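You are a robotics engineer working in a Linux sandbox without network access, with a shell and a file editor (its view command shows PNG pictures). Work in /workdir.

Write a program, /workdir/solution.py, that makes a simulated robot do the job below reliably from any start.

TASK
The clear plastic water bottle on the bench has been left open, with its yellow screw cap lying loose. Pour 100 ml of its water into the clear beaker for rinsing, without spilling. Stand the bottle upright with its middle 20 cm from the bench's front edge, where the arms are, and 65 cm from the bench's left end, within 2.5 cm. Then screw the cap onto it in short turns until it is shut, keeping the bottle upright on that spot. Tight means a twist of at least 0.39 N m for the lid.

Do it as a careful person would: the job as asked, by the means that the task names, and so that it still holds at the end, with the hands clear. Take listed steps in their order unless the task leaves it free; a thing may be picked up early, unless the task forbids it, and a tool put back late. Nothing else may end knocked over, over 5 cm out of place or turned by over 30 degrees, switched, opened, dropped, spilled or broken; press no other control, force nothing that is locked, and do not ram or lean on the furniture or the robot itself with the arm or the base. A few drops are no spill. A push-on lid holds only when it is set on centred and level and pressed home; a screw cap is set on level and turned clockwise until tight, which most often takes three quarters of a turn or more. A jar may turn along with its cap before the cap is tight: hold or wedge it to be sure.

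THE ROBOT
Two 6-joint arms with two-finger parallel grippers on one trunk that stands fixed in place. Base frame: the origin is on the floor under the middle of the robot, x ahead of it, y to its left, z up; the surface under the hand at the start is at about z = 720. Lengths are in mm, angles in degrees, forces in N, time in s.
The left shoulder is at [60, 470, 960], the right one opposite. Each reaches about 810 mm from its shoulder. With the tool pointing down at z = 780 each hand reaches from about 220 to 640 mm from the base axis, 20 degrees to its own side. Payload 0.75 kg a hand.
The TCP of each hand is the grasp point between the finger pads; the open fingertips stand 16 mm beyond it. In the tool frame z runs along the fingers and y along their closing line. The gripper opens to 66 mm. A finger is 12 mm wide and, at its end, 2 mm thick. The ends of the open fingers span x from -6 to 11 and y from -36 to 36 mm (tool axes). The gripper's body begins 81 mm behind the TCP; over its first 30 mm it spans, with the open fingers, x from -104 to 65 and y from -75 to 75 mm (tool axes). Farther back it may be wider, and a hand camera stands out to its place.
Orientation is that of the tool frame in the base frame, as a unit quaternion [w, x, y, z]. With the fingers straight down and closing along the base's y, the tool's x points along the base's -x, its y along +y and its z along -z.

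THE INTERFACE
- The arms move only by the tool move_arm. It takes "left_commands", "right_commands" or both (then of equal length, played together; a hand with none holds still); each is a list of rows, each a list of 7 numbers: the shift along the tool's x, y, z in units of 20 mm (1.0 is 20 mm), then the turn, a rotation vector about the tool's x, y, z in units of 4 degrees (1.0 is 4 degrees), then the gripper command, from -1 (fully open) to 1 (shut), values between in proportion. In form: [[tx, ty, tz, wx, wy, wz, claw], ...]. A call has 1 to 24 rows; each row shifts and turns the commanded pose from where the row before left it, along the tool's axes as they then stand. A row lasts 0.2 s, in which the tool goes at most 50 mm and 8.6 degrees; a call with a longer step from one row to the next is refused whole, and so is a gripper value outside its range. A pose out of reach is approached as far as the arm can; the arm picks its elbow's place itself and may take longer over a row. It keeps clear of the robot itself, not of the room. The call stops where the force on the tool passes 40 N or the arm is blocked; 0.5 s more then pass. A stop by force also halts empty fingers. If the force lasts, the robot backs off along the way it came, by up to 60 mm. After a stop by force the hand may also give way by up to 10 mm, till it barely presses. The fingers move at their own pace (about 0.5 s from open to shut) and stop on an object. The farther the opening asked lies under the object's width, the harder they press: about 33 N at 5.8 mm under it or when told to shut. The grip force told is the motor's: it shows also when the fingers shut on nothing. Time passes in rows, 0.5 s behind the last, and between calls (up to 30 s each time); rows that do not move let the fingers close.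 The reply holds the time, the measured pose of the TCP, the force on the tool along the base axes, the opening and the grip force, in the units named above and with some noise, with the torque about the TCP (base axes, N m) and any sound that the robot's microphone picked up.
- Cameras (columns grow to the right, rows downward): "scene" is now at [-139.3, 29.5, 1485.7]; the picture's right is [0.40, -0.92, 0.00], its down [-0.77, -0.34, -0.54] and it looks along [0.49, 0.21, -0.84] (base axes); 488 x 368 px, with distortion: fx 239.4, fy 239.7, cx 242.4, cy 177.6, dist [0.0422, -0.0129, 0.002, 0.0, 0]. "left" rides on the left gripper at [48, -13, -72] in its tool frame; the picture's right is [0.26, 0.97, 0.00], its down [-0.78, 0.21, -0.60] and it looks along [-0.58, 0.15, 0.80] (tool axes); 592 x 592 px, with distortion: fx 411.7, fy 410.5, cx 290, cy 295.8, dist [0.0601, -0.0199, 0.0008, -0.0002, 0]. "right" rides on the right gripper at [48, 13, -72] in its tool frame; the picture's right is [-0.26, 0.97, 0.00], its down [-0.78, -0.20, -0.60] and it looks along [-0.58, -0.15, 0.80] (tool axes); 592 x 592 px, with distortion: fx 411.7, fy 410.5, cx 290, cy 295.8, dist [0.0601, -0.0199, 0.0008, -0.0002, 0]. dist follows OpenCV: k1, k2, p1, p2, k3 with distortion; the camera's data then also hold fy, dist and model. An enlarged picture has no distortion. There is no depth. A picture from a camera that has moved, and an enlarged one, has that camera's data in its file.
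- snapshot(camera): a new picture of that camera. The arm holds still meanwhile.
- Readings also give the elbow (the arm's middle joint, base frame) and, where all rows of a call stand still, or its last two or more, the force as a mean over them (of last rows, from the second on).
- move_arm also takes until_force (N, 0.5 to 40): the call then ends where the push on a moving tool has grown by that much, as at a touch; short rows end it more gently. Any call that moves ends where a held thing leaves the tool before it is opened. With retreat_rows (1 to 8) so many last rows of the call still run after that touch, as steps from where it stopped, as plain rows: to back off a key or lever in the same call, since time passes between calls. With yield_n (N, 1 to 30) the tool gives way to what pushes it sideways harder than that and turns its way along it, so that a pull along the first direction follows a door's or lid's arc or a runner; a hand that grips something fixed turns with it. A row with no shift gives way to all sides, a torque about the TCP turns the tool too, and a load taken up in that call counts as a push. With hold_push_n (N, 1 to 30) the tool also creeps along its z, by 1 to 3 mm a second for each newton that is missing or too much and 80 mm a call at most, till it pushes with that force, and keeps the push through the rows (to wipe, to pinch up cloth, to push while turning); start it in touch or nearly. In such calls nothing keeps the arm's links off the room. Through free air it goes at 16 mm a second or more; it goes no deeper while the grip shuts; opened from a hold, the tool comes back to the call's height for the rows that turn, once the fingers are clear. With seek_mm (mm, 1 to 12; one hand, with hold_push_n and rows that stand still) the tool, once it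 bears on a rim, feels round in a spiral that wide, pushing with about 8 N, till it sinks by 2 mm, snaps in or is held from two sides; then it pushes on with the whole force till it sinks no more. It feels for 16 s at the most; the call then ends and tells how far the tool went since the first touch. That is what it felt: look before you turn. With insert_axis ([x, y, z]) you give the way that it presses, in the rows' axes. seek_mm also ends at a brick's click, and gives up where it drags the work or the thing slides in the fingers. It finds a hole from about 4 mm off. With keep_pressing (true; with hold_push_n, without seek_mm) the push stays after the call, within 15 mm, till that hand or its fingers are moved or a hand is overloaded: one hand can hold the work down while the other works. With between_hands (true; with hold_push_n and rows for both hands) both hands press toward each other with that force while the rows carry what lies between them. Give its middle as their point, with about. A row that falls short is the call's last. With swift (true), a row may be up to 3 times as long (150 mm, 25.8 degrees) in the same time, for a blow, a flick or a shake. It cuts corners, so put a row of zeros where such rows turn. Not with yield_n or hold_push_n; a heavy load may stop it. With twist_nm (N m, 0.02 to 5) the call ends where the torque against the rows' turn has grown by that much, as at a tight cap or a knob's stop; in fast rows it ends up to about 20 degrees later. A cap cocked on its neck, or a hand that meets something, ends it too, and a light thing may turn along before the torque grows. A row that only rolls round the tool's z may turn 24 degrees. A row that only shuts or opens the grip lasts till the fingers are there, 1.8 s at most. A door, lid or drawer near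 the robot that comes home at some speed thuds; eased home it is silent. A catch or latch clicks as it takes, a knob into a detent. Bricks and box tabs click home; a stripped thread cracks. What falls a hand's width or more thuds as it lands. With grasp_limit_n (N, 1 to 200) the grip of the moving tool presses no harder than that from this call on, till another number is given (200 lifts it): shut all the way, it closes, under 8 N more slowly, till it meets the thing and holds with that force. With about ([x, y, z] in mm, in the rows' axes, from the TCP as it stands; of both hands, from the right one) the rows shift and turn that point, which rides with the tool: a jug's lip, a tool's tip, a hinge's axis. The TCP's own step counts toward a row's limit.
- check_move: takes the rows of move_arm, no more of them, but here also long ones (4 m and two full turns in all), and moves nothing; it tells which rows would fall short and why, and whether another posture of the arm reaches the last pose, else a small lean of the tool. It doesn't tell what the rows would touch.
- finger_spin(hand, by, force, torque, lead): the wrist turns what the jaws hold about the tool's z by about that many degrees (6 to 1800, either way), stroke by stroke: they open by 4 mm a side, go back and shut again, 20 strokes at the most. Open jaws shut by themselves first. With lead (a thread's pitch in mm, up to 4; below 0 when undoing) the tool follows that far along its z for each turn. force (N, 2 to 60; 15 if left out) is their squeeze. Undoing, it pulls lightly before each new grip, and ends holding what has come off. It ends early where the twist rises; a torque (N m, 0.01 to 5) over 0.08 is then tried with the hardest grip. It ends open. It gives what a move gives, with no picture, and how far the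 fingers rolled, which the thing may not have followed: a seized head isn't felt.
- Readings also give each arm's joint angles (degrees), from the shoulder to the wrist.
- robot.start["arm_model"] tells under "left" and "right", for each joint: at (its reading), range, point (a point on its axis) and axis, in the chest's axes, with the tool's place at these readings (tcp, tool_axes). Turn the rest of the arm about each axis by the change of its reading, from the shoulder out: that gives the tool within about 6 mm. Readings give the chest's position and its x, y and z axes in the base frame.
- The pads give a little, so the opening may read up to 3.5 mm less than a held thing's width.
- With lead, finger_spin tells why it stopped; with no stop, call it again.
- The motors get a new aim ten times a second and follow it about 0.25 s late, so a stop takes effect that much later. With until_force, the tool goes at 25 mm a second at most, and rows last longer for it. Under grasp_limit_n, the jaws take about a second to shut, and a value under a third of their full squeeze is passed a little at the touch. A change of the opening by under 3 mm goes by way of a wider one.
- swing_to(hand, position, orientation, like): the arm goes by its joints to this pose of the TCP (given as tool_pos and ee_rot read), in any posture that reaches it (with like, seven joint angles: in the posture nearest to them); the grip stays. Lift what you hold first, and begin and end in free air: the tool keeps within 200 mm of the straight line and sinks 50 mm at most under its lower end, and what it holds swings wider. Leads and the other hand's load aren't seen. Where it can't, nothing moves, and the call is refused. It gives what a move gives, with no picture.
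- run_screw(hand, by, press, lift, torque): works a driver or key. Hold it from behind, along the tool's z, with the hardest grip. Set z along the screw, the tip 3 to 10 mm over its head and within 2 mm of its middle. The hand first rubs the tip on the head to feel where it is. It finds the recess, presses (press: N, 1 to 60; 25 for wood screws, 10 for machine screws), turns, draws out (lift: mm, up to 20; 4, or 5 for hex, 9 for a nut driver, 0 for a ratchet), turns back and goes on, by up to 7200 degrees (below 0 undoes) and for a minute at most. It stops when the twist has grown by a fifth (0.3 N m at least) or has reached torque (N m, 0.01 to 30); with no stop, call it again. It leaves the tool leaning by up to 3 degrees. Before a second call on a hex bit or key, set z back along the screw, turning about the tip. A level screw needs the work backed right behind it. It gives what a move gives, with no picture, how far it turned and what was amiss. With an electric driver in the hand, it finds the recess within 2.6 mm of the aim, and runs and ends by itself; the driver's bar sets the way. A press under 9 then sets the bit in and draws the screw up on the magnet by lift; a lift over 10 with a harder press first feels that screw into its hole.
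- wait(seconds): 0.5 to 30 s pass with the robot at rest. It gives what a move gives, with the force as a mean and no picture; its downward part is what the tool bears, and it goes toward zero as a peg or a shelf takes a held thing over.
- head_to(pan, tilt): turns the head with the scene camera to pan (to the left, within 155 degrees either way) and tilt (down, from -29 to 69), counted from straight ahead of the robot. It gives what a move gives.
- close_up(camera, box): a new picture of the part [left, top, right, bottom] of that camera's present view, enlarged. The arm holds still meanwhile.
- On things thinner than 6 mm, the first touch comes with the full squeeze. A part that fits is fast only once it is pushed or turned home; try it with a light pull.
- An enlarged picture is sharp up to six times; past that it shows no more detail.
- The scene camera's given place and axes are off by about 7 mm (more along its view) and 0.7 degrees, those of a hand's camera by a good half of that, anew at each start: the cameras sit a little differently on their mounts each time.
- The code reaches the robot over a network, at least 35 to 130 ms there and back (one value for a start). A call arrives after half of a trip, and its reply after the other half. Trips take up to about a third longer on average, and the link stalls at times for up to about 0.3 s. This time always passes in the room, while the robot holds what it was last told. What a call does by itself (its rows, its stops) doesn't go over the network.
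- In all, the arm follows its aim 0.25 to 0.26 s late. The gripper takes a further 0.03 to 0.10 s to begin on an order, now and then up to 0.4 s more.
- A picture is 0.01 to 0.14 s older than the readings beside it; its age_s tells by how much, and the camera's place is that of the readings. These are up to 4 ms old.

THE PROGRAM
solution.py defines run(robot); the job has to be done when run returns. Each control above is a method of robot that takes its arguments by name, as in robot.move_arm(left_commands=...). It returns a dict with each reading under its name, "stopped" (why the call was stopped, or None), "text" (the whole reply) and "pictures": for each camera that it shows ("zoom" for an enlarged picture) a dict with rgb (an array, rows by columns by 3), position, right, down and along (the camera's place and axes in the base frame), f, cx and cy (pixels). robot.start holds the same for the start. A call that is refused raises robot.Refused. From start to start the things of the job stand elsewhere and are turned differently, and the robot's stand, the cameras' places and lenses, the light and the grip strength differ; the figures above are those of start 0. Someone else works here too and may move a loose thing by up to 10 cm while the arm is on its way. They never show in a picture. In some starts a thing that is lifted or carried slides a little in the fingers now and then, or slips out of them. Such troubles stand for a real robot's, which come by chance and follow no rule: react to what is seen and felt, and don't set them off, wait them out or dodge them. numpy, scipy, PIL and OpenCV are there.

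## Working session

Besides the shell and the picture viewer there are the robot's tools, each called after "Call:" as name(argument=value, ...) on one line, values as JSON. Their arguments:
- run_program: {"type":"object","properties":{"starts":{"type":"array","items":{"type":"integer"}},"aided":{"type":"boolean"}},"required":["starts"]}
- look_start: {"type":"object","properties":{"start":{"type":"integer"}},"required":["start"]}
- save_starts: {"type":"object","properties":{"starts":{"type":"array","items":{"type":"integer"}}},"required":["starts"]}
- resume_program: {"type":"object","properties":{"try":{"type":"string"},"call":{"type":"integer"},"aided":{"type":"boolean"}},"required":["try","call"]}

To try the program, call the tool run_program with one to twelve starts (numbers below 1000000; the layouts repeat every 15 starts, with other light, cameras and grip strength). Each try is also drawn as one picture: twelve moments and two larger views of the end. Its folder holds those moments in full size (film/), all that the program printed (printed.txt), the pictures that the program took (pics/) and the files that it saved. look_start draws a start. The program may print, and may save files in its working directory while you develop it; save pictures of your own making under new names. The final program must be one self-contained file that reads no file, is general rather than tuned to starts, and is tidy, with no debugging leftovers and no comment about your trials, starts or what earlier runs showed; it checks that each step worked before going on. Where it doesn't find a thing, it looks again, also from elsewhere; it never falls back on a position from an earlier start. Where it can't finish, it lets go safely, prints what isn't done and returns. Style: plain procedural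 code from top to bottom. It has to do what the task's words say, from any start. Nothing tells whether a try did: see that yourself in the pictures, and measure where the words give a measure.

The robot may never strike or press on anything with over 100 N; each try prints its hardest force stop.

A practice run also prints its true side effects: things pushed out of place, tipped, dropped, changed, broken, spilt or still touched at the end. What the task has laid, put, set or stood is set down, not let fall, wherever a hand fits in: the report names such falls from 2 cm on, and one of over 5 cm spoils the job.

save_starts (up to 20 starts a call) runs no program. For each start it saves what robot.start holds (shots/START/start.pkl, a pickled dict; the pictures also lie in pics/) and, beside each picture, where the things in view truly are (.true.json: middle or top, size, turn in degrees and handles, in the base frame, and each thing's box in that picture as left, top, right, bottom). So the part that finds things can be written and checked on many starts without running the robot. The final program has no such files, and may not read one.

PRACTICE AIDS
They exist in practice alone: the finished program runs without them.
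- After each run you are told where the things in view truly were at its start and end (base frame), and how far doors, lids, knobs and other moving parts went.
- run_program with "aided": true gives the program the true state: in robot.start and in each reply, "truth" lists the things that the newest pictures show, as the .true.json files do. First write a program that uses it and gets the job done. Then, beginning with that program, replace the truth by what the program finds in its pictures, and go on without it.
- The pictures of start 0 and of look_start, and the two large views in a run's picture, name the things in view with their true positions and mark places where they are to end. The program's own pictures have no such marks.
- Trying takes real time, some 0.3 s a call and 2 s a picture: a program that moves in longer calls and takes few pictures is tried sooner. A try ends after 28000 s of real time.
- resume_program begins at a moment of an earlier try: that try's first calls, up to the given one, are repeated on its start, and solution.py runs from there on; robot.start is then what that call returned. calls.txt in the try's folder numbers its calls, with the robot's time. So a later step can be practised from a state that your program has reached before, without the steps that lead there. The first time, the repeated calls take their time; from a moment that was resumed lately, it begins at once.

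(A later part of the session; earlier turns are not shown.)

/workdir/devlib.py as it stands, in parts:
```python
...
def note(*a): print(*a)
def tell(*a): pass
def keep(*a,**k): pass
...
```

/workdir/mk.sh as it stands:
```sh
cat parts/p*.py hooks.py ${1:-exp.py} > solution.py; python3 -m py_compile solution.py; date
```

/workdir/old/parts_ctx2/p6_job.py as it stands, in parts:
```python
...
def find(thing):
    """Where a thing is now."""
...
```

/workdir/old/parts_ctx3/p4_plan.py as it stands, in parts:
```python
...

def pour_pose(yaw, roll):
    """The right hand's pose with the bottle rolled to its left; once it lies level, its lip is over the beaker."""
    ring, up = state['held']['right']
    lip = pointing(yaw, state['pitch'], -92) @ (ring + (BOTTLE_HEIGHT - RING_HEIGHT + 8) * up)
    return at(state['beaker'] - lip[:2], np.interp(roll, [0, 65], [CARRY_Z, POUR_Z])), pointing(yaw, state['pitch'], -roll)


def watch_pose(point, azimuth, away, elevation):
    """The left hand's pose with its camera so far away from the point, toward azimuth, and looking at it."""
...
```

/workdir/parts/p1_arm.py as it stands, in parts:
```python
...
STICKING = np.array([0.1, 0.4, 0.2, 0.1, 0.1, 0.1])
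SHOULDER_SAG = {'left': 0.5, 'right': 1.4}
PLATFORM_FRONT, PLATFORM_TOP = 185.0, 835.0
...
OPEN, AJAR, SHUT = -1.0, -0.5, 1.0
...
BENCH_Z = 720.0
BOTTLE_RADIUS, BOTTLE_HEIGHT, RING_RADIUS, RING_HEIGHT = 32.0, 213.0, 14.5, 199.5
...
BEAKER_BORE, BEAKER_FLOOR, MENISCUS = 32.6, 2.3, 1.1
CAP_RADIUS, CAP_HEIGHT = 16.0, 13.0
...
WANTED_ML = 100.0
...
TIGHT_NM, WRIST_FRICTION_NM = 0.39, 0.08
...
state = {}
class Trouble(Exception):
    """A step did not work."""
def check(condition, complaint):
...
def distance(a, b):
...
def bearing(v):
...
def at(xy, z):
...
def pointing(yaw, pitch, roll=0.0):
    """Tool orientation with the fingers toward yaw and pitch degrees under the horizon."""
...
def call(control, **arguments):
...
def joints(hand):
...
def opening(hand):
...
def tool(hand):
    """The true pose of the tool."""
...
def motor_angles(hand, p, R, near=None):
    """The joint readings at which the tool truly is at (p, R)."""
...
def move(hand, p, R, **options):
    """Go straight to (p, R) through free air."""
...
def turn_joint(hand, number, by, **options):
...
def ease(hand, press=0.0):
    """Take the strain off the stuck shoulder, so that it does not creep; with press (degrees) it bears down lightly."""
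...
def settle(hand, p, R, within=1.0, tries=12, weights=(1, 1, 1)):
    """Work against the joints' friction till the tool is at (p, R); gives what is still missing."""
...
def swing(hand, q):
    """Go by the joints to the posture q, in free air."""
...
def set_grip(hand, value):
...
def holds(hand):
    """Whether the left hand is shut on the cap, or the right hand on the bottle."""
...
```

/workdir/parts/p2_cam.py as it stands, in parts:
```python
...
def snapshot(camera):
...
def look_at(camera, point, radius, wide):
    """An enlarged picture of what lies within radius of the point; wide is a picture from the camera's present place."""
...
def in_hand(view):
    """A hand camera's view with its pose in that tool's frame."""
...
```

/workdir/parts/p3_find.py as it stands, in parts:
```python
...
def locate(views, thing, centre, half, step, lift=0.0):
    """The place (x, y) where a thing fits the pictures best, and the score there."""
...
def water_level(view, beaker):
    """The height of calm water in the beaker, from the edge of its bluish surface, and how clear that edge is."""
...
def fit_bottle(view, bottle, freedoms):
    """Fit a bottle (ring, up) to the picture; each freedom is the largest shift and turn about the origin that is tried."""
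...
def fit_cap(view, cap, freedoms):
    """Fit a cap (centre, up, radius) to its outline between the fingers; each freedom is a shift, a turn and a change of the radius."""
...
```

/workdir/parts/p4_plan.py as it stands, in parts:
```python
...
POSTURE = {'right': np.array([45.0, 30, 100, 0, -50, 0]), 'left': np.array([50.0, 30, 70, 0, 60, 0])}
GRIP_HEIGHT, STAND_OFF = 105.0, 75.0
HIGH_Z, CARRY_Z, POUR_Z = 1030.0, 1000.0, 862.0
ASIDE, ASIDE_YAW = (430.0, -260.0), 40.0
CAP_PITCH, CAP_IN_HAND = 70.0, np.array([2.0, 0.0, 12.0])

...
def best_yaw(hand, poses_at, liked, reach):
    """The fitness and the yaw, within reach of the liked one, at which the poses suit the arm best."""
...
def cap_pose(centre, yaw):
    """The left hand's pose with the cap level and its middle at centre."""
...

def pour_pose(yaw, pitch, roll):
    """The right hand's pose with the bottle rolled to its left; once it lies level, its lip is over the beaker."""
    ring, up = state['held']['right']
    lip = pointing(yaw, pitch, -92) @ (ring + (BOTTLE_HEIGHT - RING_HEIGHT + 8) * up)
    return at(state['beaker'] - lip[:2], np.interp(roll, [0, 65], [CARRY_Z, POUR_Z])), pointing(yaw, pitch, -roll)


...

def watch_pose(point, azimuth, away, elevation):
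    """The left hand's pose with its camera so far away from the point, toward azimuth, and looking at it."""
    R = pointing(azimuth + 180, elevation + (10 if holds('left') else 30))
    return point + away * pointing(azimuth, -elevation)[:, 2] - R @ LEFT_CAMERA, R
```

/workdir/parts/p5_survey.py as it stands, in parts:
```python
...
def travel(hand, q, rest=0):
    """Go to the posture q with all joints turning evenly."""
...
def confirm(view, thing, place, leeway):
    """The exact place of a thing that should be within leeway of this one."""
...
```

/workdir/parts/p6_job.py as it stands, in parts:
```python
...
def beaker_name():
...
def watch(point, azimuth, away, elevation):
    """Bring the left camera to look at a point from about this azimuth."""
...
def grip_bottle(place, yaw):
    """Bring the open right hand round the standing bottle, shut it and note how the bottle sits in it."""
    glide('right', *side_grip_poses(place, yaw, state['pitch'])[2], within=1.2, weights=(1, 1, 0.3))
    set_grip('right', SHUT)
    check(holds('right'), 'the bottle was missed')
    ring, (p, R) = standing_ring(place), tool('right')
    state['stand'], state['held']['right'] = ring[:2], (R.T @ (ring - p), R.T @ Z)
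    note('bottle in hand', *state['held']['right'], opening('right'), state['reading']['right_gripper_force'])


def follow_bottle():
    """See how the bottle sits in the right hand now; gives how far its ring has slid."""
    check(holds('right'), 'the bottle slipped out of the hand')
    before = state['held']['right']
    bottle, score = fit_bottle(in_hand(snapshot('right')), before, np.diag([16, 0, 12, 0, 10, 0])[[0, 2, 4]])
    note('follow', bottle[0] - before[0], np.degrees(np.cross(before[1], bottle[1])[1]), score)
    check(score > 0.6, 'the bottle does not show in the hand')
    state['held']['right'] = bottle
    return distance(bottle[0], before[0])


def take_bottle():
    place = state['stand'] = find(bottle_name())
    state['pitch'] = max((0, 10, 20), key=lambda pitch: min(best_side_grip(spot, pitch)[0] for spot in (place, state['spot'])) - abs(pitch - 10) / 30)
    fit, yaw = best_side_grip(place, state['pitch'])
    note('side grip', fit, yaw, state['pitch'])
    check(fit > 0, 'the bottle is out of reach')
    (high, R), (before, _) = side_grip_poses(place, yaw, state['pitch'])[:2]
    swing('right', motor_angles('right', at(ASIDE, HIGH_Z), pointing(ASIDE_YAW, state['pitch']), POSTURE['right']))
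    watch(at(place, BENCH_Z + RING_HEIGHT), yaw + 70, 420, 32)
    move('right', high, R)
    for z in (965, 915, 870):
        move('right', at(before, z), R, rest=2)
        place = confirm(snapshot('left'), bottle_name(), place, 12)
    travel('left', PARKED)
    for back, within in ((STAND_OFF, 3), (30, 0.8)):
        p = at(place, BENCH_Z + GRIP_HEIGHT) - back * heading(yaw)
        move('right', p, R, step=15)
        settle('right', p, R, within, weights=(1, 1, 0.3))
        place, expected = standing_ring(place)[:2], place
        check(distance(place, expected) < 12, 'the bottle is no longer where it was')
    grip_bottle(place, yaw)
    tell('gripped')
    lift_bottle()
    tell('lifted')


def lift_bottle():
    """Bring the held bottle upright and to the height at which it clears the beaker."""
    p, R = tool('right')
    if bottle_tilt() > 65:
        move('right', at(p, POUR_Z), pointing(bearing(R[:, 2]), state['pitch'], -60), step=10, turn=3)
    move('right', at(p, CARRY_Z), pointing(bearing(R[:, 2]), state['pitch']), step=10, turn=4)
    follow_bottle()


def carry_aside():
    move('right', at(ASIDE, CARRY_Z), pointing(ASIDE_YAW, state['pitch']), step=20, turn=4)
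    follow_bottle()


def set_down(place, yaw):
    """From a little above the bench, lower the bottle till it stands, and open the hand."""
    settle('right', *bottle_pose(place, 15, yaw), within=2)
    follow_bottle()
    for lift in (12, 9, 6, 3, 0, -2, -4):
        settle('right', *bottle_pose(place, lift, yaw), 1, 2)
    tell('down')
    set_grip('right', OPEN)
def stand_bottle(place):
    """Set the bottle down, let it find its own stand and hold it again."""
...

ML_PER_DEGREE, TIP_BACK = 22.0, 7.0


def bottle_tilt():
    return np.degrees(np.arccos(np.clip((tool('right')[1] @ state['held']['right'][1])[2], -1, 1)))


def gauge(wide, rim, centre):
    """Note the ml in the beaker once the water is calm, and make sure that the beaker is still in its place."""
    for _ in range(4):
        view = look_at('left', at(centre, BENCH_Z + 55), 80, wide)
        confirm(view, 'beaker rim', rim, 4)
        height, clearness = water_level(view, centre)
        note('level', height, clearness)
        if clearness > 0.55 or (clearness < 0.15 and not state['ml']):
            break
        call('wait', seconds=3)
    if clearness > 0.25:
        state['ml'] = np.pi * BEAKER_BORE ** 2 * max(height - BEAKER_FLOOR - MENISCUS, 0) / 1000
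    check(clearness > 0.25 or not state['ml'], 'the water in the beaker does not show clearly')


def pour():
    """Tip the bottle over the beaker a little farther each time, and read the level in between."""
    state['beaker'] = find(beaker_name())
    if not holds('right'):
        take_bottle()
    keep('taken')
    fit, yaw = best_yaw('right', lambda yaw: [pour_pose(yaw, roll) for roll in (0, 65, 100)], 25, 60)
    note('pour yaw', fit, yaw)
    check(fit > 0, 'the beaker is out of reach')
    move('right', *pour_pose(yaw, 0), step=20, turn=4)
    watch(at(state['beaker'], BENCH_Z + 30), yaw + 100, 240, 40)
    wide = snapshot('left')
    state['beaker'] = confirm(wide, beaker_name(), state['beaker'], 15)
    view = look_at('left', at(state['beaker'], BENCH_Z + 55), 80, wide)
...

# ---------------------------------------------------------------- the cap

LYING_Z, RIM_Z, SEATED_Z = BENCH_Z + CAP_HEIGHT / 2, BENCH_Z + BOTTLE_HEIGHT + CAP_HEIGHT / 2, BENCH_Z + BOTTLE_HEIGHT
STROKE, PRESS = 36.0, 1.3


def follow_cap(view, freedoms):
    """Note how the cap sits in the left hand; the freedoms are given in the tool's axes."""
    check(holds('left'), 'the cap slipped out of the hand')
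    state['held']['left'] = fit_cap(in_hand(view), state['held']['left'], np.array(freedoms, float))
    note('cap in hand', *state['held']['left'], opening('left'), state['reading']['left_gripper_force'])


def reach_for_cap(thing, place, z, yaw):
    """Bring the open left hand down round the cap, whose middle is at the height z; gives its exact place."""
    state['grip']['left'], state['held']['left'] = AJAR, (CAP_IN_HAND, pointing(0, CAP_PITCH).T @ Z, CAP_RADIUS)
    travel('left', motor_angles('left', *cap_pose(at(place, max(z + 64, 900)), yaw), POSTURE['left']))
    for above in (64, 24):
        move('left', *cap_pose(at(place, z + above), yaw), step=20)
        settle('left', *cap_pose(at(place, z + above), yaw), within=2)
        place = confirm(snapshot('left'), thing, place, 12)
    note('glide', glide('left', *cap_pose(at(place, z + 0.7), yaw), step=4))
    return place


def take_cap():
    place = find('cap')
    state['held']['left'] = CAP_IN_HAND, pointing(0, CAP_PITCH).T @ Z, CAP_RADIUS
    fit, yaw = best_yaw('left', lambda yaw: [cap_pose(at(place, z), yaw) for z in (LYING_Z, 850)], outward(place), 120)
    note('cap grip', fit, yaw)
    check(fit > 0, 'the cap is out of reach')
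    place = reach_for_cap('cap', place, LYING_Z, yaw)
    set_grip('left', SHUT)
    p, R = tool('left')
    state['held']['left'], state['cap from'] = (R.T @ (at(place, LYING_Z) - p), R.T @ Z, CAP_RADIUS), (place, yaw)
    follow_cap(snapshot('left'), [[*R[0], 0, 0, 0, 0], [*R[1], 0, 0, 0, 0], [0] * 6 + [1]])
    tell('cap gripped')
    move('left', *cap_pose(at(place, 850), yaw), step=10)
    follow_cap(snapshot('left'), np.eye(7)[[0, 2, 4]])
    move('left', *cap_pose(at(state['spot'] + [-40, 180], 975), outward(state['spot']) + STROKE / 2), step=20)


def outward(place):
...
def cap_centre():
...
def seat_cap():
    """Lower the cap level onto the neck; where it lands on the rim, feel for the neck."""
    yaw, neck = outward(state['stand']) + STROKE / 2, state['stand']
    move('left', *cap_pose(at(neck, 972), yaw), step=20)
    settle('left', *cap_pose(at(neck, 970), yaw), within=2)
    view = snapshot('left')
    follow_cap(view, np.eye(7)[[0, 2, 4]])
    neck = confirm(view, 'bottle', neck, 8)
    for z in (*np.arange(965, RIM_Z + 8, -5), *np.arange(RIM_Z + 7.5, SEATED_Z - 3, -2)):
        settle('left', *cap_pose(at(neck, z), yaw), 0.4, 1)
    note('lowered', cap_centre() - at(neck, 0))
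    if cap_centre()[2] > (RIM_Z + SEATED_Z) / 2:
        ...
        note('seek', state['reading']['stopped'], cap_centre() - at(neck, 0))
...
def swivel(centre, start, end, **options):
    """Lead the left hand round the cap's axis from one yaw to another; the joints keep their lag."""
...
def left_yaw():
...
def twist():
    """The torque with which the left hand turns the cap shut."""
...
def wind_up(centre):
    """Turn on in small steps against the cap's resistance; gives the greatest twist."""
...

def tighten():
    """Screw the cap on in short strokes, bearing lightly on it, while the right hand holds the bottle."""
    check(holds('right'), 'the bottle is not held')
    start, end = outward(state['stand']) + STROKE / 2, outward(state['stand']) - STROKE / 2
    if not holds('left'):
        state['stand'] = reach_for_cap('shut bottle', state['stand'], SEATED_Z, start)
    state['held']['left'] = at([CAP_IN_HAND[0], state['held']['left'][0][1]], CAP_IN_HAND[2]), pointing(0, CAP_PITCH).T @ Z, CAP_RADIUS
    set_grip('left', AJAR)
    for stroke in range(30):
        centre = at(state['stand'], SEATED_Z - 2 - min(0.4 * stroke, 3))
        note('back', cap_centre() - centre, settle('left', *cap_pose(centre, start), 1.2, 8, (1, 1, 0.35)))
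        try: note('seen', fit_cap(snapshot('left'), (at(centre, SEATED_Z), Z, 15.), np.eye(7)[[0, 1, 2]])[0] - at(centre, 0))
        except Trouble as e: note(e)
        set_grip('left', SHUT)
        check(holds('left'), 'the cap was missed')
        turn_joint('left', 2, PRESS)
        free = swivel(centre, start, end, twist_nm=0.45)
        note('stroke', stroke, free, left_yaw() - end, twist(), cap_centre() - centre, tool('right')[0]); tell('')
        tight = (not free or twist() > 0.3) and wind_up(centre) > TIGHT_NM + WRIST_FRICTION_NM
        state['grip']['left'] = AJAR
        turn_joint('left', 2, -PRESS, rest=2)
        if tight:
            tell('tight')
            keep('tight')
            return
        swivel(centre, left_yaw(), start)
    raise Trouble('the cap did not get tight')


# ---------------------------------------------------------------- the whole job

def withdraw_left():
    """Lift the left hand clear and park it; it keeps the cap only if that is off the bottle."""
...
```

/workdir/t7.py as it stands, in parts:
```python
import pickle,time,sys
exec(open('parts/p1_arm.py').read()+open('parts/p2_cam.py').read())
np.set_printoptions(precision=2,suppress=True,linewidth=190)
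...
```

```bash
cd /workdir && python - <<'E'
def sub(path, a, b):
    s=open(path).read(); assert s.count(a)==1,(path,a,s.count(a)); open(path,'w').write(s.replace(a,b))
def between(path,a,b,new):
    s=open(path).read(); i=s.index(a); j=s.index(b,i); open(path,'w').write(s[:i]+new+s[j:])
p='parts/p4_plan.py'
between(p,'def pour_pose','def watch_pose','''def pour_pose(yaw, roll):
    """The right hand's pose with the bottle rolled to its left; once it lies level, its lip is over the beaker."""
    ring, up = state['held']['right']
    lip = pointing(yaw, POUR_PITCH, -96) @ (ring + (BOTTLE_HEIGHT - RING_HEIGHT + 8) * up)
    return at(state['beaker'] - lip[:2], np.interp(roll, [0, 65], [CARRY_Z, POUR_Z])), pointing(yaw, POUR_PITCH, -roll)


''')
sub(p,"HIGH_Z, CARRY_Z, POUR_Z = 1030.0, 1000.0, 862.0","HIGH_Z, CARRY_Z, POUR_Z, POUR_PITCH = 1030.0, 1000.0, 864.0, 20.0")
p='parts/p6_job.py'
sub(p,"""    state['stand'], state['held']['right'] = ring[:2], (R.T @ (ring - p), R.T @ Z)
""","""    state['stand'], state['gripped'], state['held']['right'] = ring[:2], R.T @ (ring - p), (R.T @ (ring - p), R.T @ Z)
""")
sub(p,"""    check(holds('right'), 'the bottle was missed')
    ring, (p, R)""","""    check(holds('right'), 'the bottle was missed')
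    ease('right', PRESS)
    ring, (p, R)""")
between(p,'def follow_bottle','def take_bottle','''def follow_bottle():
    """Note how the bottle sits in the right hand now."""
    check(holds('right'), 'the bottle slipped out of the hand')
    before = state['held']['right']
    bottle, score = fit_bottle(in_hand(snapshot('right')), before, np.diag([24, 0, 12, 0, 10, 0])[[0, 2, 4]])
    note('follow', bottle[0] - before[0], np.degrees(np.cross(before[1], bottle[1])[1]), score)
    check(score > 0.6, 'the bottle does not show in the hand')
    state['held']['right'] = bottle


def slid_far():
    return distance(state['held']['right'][0], state['gripped']) > 22


''')
between(p,'def lift_bottle','def carry_aside','''def lift_bottle():
    """Bring the held bottle upright and to the height at which it clears the beaker."""
    p, R = tool('right')
    yaw = bearing(R[:, 2])
    if bottle_tilt() > 65:
        move('right', at(p, POUR_Z + 10), pointing(yaw, POUR_PITCH, -60), step=10, turn=3)
    move('right', at(p, CARRY_Z), pointing(yaw, state['pitch']), step=10, turn=4)
    follow_bottle()


def hold_bottle():
    """See to it that the right hand has the bottle in the air, with a good grip."""
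    if not holds('right'):
        take_bottle()
    lift_bottle()
    if slid_far():
        stand_bottle(state['stand'])
        lift_bottle()


''')
sub(p,"""    tell('gripped')
    lift_bottle()
    tell('lifted')
""","""    tell('gripped')
""")
sub(p,"""        take_bottle()
        stand_bottle(state['spot'])""","""        hold_bottle()
        stand_bottle(state['spot'])""")
between(p,'ML_PER_DEGREE','def bottle_tilt','''# A dip yields this much for each degree more, and this share of what the dip before it gave.
ML_PER_DEGREE, CARRY_OVER, TIP_BACK = 10.0, 0.43, 7.0


''')
between(p,'def gauge','# ---------------------------------------------------------------- the cap','''def gauge(wide, centre):
    """Note the ml in the beaker once the water is calm, and make sure that the beaker is still in its place."""
    for _ in range(4):
        view = look_at('left', at(centre, BENCH_Z + 55), 80, wide)
        confirm(view, 'beaker rim', centre, 8)
        height, clearness = water_level(view, centre)
        note('level', height, clearness)
        if clearness > 0.35 or (clearness < 0.15 and not state['ml']):
            break
        call('wait', seconds=3)
    if clearness > 0.25:
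        state['ml'] = np.pi * BEAKER_BORE ** 2 * max(height - BEAKER_FLOOR - MENISCUS, 0) / 1000
    check(clearness > 0.25 or not state['ml'], 'the water in the beaker does not show clearly')


def aim_bottle(yaw, roll):
    """Bring the lip to its place over the beaker; gives where the ring sits in the hand."""
    settle('right', *pour_pose(yaw, roll), within=2.5)
    ease('right')
    return state['held']['right'][0]


def pour():
    """Tip the bottle over the beaker a little farther each time, and read the level in between."""
    state['beaker'] = find(beaker_name())
    hold_bottle()
    keep('taken')
    fit, yaw = best_yaw('right', lambda yaw: [pour_pose(yaw, roll) for roll in (0, 65, 105)], 25, 60)
    note('pour yaw', fit, yaw)
    check(fit > 0, 'the beaker is out of reach')
    move('right', *pour_pose(yaw, 0), step=20, turn=4)
    watch(at(state['beaker'], BENCH_Z + 30), yaw + 100, 240, 40)
    wide = snapshot('left')
    state['beaker'] = confirm(wide, beaker_name(), state['beaker'], 15)
    view = look_at('left', at(state['beaker'], BENCH_Z + 55), 80, wide)
    rim, foot = (locate([view], part, state['beaker'], 4, 0.15)[0] for part in ('beaker rim', 'beaker foot'))
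    centre = rim if state['ml'] else 0.8 * foot + 0.2 * rim
    note('rim, foot', rim, foot, state['beaker'])
    follow_bottle()
    roll, gave = 68.0, 0.0
    move('right', *pour_pose(yaw, roll), step=10, turn=3)
    aimed = aim_bottle(yaw, roll)
    keep('tilted', yaw=yaw, wide=wide, rim=rim, foot=foot)
    gauge(wide, centre)
    while state['ml'] < WANTED_ML - 2:
        follow_bottle()
        check(not slid_far(), 'the bottle has slid far in the hand')
        if distance(state['held']['right'][0], aimed) > 5:
            roll, gave = roll - 3, 0.0
            aimed = aim_bottle(yaw, roll)
        before, missing = state['ml'], WANTED_ML - state['ml']
        ahead = np.clip((min(missing, 4 + 0.55 * missing) - CARRY_OVER * gave) / ML_PER_DEGREE, -0.6, 2.7)
        turn_joint('right', 6, -ahead - TIP_BACK, turn=1.5, rest=8)
        tilt, roll = bottle_tilt(), roll + ahead
        turn_joint('right', 6, TIP_BACK, turn=2, rest=18)
        gauge(wide, centre)
        gave = state['ml'] - before
        note('dip', ahead, roll, tilt, state['ml'], tool('right')[0] - pour_pose(yaw, roll)[0])
        check(tilt < 106, 'no more water comes')
    tell('poured')
    look_at('left', at(state['beaker'], BENCH_Z + 35), 50, wide)
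    lift_bottle()
    withdraw_left()
    keep('poured')


''')
sub(p,"STROKE, PRESS = 36.0, 1.3","STROKE = 36.0")
sub('parts/p1_arm.py',"SHOULDER_SAG = {'left': 0.5, 'right': 1.4}","SHOULDER_SAG, PRESS = {'left': 0.5, 'right': 1.4}, 0.6")
between(p,'def follow_cap','def reach_for_cap','''def follow_cap(view, freedoms=None):
    """Note how the cap sits in the left hand; unless told otherwise, it may have slid along its axis and tipped."""
    check(holds('left'), 'the cap slipped out of the hand')
    cap = state['held']['left']
    state['held']['left'] = fit_cap(in_hand(view), cap, np.array(freedoms or [[*cap[1], 0, 0, 0, 0], [0, 0, 0, *Y, 0]], float))
    note('cap in hand', *state['held']['left'], opening('left'), state['reading']['left_gripper_force'])


''')
sub(p,"""    follow_cap(snapshot('left'), np.eye(7)[[0, 2, 4]])
""","""    follow_cap(snapshot('left'))
""")
sub(p,"follow_cap(view, np.eye(7)[[0, 2, 4]])","follow_cap(view)")
sub(p,"""    state['grip']['left'], state['held']['left'] = AJAR, (CAP_IN_HAND, pointing(0, CAP_PITCH).T @ Z, CAP_RADIUS)
    travel('left', motor_angles('left', *cap_pose(at(place, max(z + 64, 900)), yaw), POSTURE['left']))
""","""    state['grip']['left'] = AJAR
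    travel('left', motor_angles('left', *cap_pose(at(place, max(z + 64, 900)), yaw), POSTURE['left']))
""")
sub(p,"""    state['held']['left'] = CAP_IN_HAND, pointing(0, CAP_PITCH).T @ Z, CAP_RADIUS
    fit, yaw""","""    state['held']['left'] = CAP_IN_HAND, CAP_UP, CAP_RADIUS
    fit, yaw""")
sub('parts/p4_plan.py',"CAP_PITCH, CAP_IN_HAND = 70.0, np.array([2.0, 0.0, 12.0])","CAP_PITCH = 70.0\nCAP_IN_HAND, CAP_UP = np.array([2.0, 0.0, 12.0]), pointing(0, CAP_PITCH).T @ Z")
sub(p,"""    if not holds('right'):
        take_bottle()
    carry_aside()""","""    hold_bottle()
    carry_aside()""")
between(p,'def tighten','# ---------------------------------------------------------------- the whole job','''def tighten():
    """Screw the cap on in short strokes, while the right hand holds the bottle, till it resists twice running."""
    check(holds('right'), 'the bottle is not held')
    start, end = outward(state['stand']) + STROKE / 2, outward(state['stand']) - STROKE / 2
    state['held']['left'] = CAP_IN_HAND + state['held']['left'][0] * Y, CAP_UP, CAP_RADIUS
    set_grip('left', AJAR)
    move('left', *cap_pose(at(state['stand'], SEATED_Z + 80), start), step=10)
    swing('left', joints('left'))
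    state['stand'], resisted = reach_for_cap('shut bottle', state['stand'], SEATED_Z, start), 0
    for stroke in range(30):
        centre = at(state['stand'], SEATED_Z - 1.5 - min(0.4 * stroke, 3))
        note('back', cap_centre() - centre, settle('left', *cap_pose(centre, start), 1.4, 8, (1, 1, 0.4)))
        ease('left', PRESS)
        set_grip('left', SHUT)
        check(holds('left'), 'the cap was missed')
        free = swivel(centre, start, end, twist_nm=0.45)
        note('stroke', stroke, free, left_yaw() - end, twist(), cap_centre() - centre, tool('right')[0]); tell('')
        resisted = resisted + 1 if (not free or twist() > 0.3) and wind_up(centre) > TIGHT_NM + WRIST_FRICTION_NM else 0
        set_grip('left', AJAR)
        if resisted == 2:
            tell('tight')
            keep('tight')
            return
        swivel(centre, left_yaw(), start)
    raise Trouble('the cap did not get tight')


''')
E
./mk.sh; python -c "
exec(open('/workdir/devlib.py').read())"
```

```text
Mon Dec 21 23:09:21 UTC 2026
```

```bash
cd /workdir && ./mk.sh && wc -l solution.py parts/*.py hooks.py exp.py && cat parts/p1_arm.py
```

```text
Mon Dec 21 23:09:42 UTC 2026
  1180 solution.py
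   261 parts/p1_arm.py
   116 parts/p2_cam.py
   165 parts/p3_find.py
    80 parts/p4_plan.py
    79 parts/p5_survey.py
   446 parts/p6_job.py
    32 hooks.py
     1 exp.py
  2360 total
"""Pour 100 ml from the bottle into the beaker, stand the bottle on its spot and screw its cap on."""
import cv2
import numpy as np
from scipy.optimize import least_squares
from scipy.spatial.transform import Rotation

X, Y, Z = np.eye(3)

# The robot (mm, degrees).
SIDE = {'left': 1.0, 'right': -1.0}
SHOULDER = np.array([60.0, 470.0, 960.0])
UPPER_ARM = np.array([59.55, 0.0, 300.0])
FOREARM, WRIST_TO_TCP = 300.0, 199.8
JOINT_LOW = np.array([-165, -95, 12, -165, -96, -165])
JOINT_HIGH = np.array([165, 62, 168, 165, 117, 165])
TOOL_AXES = np.array([[0.0, 0, 1], [0, 1, 0], [-1, 0, 0]])
STICKING = np.array([0.1, 0.4, 0.2, 0.1, 0.1, 0.1])
SHOULDER_SAG, PRESS = {'left': 0.5, 'right': 1.4}, 0.6
PLATFORM_FRONT, PLATFORM_TOP = 185.0, 835.0
LEFT_CAMERA = np.array([48.0, -13.0, -72.0])
OPEN, AJAR, SHUT = -1.0, -0.5, 1.0

# The things (mm). Heights count from the bench.
BENCH_Z = 720.0
BOTTLE_RADIUS, BOTTLE_HEIGHT, RING_RADIUS, RING_HEIGHT = 32.0, 213.0, 14.5, 199.5
LABEL_BOTTOM, LABEL_LINE = 63.6, 111.3
BEAKER_RADIUS, BEAKER_HEIGHT, BEAKER_FOOT_RADIUS = 34.5, 94.3, 24.0
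BEAKER_BORE, BEAKER_FLOOR, MENISCUS = 32.6, 2.3, 1.1
CAP_RADIUS, CAP_HEIGHT = 16.0, 13.0
# How each thing looks from above: at each height, circles (radius, weight) that are or are not yellow or dark.
PATTERNS = {
    'bottle': [(RING_HEIGHT, [(RING_RADIUS, 1.0), (3, -0.5), (23, -1.0)])],
    'cap': [(CAP_HEIGHT / 2, [(5, 0.3), (CAP_RADIUS - 2, 0.7), (CAP_RADIUS + 5, -0.3), (CAP_RADIUS + 14, -0.7)])],
    'beaker': [(BEAKER_HEIGHT, [(BEAKER_RADIUS, 0.6), (BEAKER_RADIUS - 5, -0.3), (BEAKER_RADIUS + 5, -0.3)]),
               (1.5, [(BEAKER_FOOT_RADIUS, 0.5), (BEAKER_FOOT_RADIUS - 8, -0.25), (BEAKER_FOOT_RADIUS + 6, -0.25)])],
    'filled beaker': [(BEAKER_HEIGHT, [(BEAKER_RADIUS, 1.0), (BEAKER_RADIUS - 5, -0.5), (BEAKER_RADIUS + 5, -0.5)])],
    'beaker rim': [(BEAKER_HEIGHT, [(BEAKER_RADIUS, 1.0), (BEAKER_RADIUS - 3, -0.5), (BEAKER_RADIUS + 3, -0.5)])],
    'beaker foot': [(1.5, [(BEAKER_FOOT_RADIUS + off, weight) for off, weight in ((-2.8, -0.5), (-1.3, 0.5), (1.3, 0.5), (2.8, -0.5))])],
    'shut bottle': [(BOTTLE_HEIGHT, [(5, 0.3), (CAP_RADIUS - 3, 0.7), (CAP_RADIUS + 14, -1.0)])]}
SURE = {'bottle': 0.45, 'shut bottle': 0.6, 'cap': 0.75, 'beaker': 0.35, 'filled beaker': 0.3, 'beaker rim': 0.3}
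WIDTHS = {'left': (27.0, 34.0), 'right': (54.0, 63.5)}

# The job.
WANTED_ML = 100.0
FROM_FRONT, FROM_LEFT_END, SPOT_RADIUS = 200.0, 650.0, 25.0
TIGHT_NM, WRIST_FRICTION_NM = 0.39, 0.08

# What is known at present: the last readings, the commanded poses and the calibration.
state = {}


class Trouble(Exception):
    """A step did not work."""


def check(condition, complaint):
    if not condition:
        raise Trouble(complaint)


# ---------------------------------------------------------------- geometry

def rot(vector):
    """Rotation matrix of a rotation vector in degrees."""
    return cv2.Rodrigues(np.radians(np.asarray(vector, float)))[0]


def rotvec(matrix):
    return Rotation.from_matrix(matrix).as_rotvec(degrees=True)


def unit(v):
    return v / np.linalg.norm(v, axis=-1, keepdims=True)


def heading(yaw):
    return rot(Z * yaw) @ X


def distance(a, b):
    return float(np.linalg.norm(np.subtract(a, b)))


def bearing(v):
    return np.degrees(np.arctan2(v[1], v[0]))


def at(xy, z):
    return np.array([xy[0], xy[1], z], float)


def pointing(yaw, pitch, roll=0.0):
    """Tool orientation with the fingers toward yaw and pitch degrees under the horizon."""
    return rot(Z * yaw) @ rot(Y * pitch) @ rot(X * roll) @ TOOL_AXES


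def shoulder(hand):
    return SHOULDER * [1, SIDE[hand], 1]


def forward(hand, q):
    """Tool pose at the six joint angles q."""
    s = SIDE[hand]
    R = rot(-s * q[0] * Z) @ rot(q[1] * Y)
    p = shoulder(hand) + R @ UPPER_ARM
    R = R @ rot((q[2] - 90) * Y)
    p = p + FOREARM * R[:, 0]
    R = R @ rot(-s * q[3] * X) @ rot(q[4] * Y) @ rot(-s * q[5] * X)
    return p + WRIST_TO_TCP * R[:, 0], R @ TOOL_AXES


def inverse(hand, p, R, near):
    """Joint angles for a tool pose, in the posture nearest to near; out of reach, the arm is stretched."""
    s = SIDE[hand]
    w = p - WRIST_TO_TCP * R[:, 2] - shoulder(hand)
    upper, d = np.linalg.norm(UPPER_ARM), np.linalg.norm(w)
    lift = np.arccos(np.clip((upper ** 2 + d ** 2 - FOREARM ** 2) / (2 * upper * d), -1, 1))
    bend = np.arccos(np.clip((upper ** 2 + FOREARM ** 2 - d ** 2) / (2 * upper * FOREARM), -1, 1))
    rise = np.degrees(np.arcsin(w[2] / d) + lift)
    drop = 180 - rise - np.degrees(bend)
    q2 = bearing(UPPER_ARM[[0, 2]]) - rise
    W = (rot(Z * bearing(w)) @ rot(Y * drop)).T @ R @ TOOL_AXES.T
    a, b, c = bearing([-W[2, 0], W[1, 0]]), np.degrees(np.arccos(np.clip(W[0, 0], -1, 1))), bearing([W[0, 2], W[0, 1]])
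    both = np.array([[-s * bearing(w), q2, 90 + drop - q2, -s * (a + k), b * (1 - k / 90), -s * (c + k)] for k in (0, 180)])
    both = (both + 180) % 360 - 180
    return both[np.argmin(np.abs(both - near).sum(axis=1))]


def joint_margin(q):
    return min((q - JOINT_LOW).min(), (JOINT_HIGH - q).min())


# ---------------------------------------------------------------- moving the arms

def call(control, **arguments):
    try:
        state['reading'] = getattr(state['robot'], control)(**arguments)
    except state['robot'].Refused as refusal:
        raise Trouble(f'{control} was refused: {refusal}')
    return state['reading']


def joints(hand):
    return np.delete(np.array(state['reading'][hand + '_joint angles'], float), 2)


def opening(hand):
    return state['reading'][hand + '_gripper_width']


def read_pose(hand):
    w, x, y, z = state['reading'][hand + '_ee_rot']
    return np.array(state['reading'][hand + '_tool_pos'], float), Rotation.from_quat([x, y, z, w]).as_matrix()


def corrected(hand, q, errors, p, R):
    """Where a frame that rides on the tool truly is, when it reads (p, R) at the joint readings q.

    errors holds the zero errors of the six joints, then the tilt and the shift of the arm's foot.
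    """
    p0, R0 = forward(hand, q)
    p1, R1 = forward(hand, q + errors[:6])
    tilt = rot(errors[6:9])
    return shoulder(hand) + errors[9:] + tilt @ (p1 + R1 @ R0.T @ (p - p0) - shoulder(hand)), tilt @ R1 @ R0.T @ R


def tool(hand):
    """The true pose of the tool."""
    return corrected(hand, joints(hand), state['errors'][hand], *read_pose(hand))


def motor_angles(hand, p, R, near=None):
    """The joint readings at which the tool truly is at (p, R)."""
    errors = state['errors'][hand]
    back = rot(errors[6:9]).T
    p = shoulder(hand) + back @ (p - shoulder(hand) - errors[9:])
    return inverse(hand, p, back @ R, joints(hand) if near is None else near) - errors[:6]


def rows_between(hand, start, end, step, turn):
    (p0, R0), (p1, R1) = start, end
    spin = rotvec(R0.T @ R1)
    n = int(np.ceil(max(np.linalg.norm(p1 - p0) / step, np.linalg.norm(spin) / turn, 1e-6)))
    return [[*((R0 @ rot(spin * i / n)).T @ (p1 - p0) / (20 * n)), *(spin / (4 * n)), state['grip'][hand]] for i in range(n)]


def drive(hand, postures, step=30.0, turn=6.0, rest=0, **options):
    """Lead the command in straight lines through the poses of these joint readings; False if the arm stopped."""
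    poses = [state['command'][hand]] + [forward(hand, q) for q in postures]
    rows = [row for a, b in zip(poses, poses[1:]) for row in rows_between(hand, a, b, step, turn)]
    rows = np.array(rows + [[0] * 6 + [state['grip'][hand]]] * rest, float)
    for part in np.array_split(rows, -(-len(rows) // 24)):
        if call('move_arm', **{hand + '_commands': part.tolist()}, **options)['stopped']:
            state['command'][hand] = read_pose(hand)
            return False
    state['command'][hand] = poses[-1]
    return True


def commanded(hand):
    """The joint readings of the commanded pose."""
    return inverse(hand, *state['command'][hand], joints(hand))


def move(hand, p, R, **options):
    """Go straight to (p, R) through free air."""
    check(drive(hand, [motor_angles(hand, p, R)], **options), f'the {hand} arm was stopped on its way')


def turn_joint(hand, number, by, **options):
    check(drive(hand, [commanded(hand) + by * np.eye(6)[number - 1]], **options), f'the {hand} arm was stopped')


def ease(hand, press=0.0):
    """Take the strain off the stuck shoulder, so that it does not creep; with press (degrees) it bears down lightly."""
    turn_joint(hand, 2, joints(hand)[1] - SHOULDER_SAG[hand] + press - commanded(hand)[1])


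def settle(hand, p, R, within=1.0, tries=12, weights=(1, 1, 1)):
    """Work against the joints' friction till the tool is at (p, R); gives what is still missing."""
    goal, before, gain = motor_angles(hand, p, R), np.full(6, np.inf), np.full(6, 0.8)
    for _ in range(tries):
        here, axes = tool(hand)
        if np.linalg.norm((p - here) * weights) < within and np.linalg.norm(rotvec(R @ axes.T)) < 0.6 + 0.2 * within:
            break
        now = inverse(hand, *read_pose(hand), goal)
        gain = np.where(np.abs(now - before) < 0.3 * np.abs(goal - now), np.minimum(gain * 1.6, 4), 0.8)
        extra = np.clip((gain - 0.8) * (goal - now), -STICKING, STICKING)
        before = now
        if not drive(hand, [commanded(hand) + 0.8 * (goal - now) + extra]):
            break
    return p - tool(hand)[0]


def glide(hand, p, R, step=6.0, within=1.0, weights=(1, 1, 1)):
    """Go to (p, R) in short steps that keep to the straight line."""
    start = tool(hand)[0]
    parts = int(np.ceil(np.linalg.norm(p - start) / step))
    for point in np.linspace(start, p, parts + 1)[1:-1]:
        settle(hand, point, R, 2 * within, 3, weights)
    return settle(hand, p, R, within, 12, weights)


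def swing(hand, q):
    """Go by the joints to the posture q, in free air."""
    p, R = forward(hand, q)
    call('swing_to', hand=hand, position=p.tolist(), orientation=np.roll(Rotation.from_matrix(R).as_quat(), 1).tolist(),
         like=np.insert(q, 2, 0.0).tolist())
    state['command'][hand] = (p, R)


def set_grip(hand, value):
    state['grip'][hand] = value
    drive(hand, [], rest=3)


def holds(hand):
    """Whether the left hand is shut on the cap, or the right hand on the bottle."""
    return state['grip'][hand] == SHUT and WIDTHS[hand][0] < opening(hand) < WIDTHS[hand][1]
```

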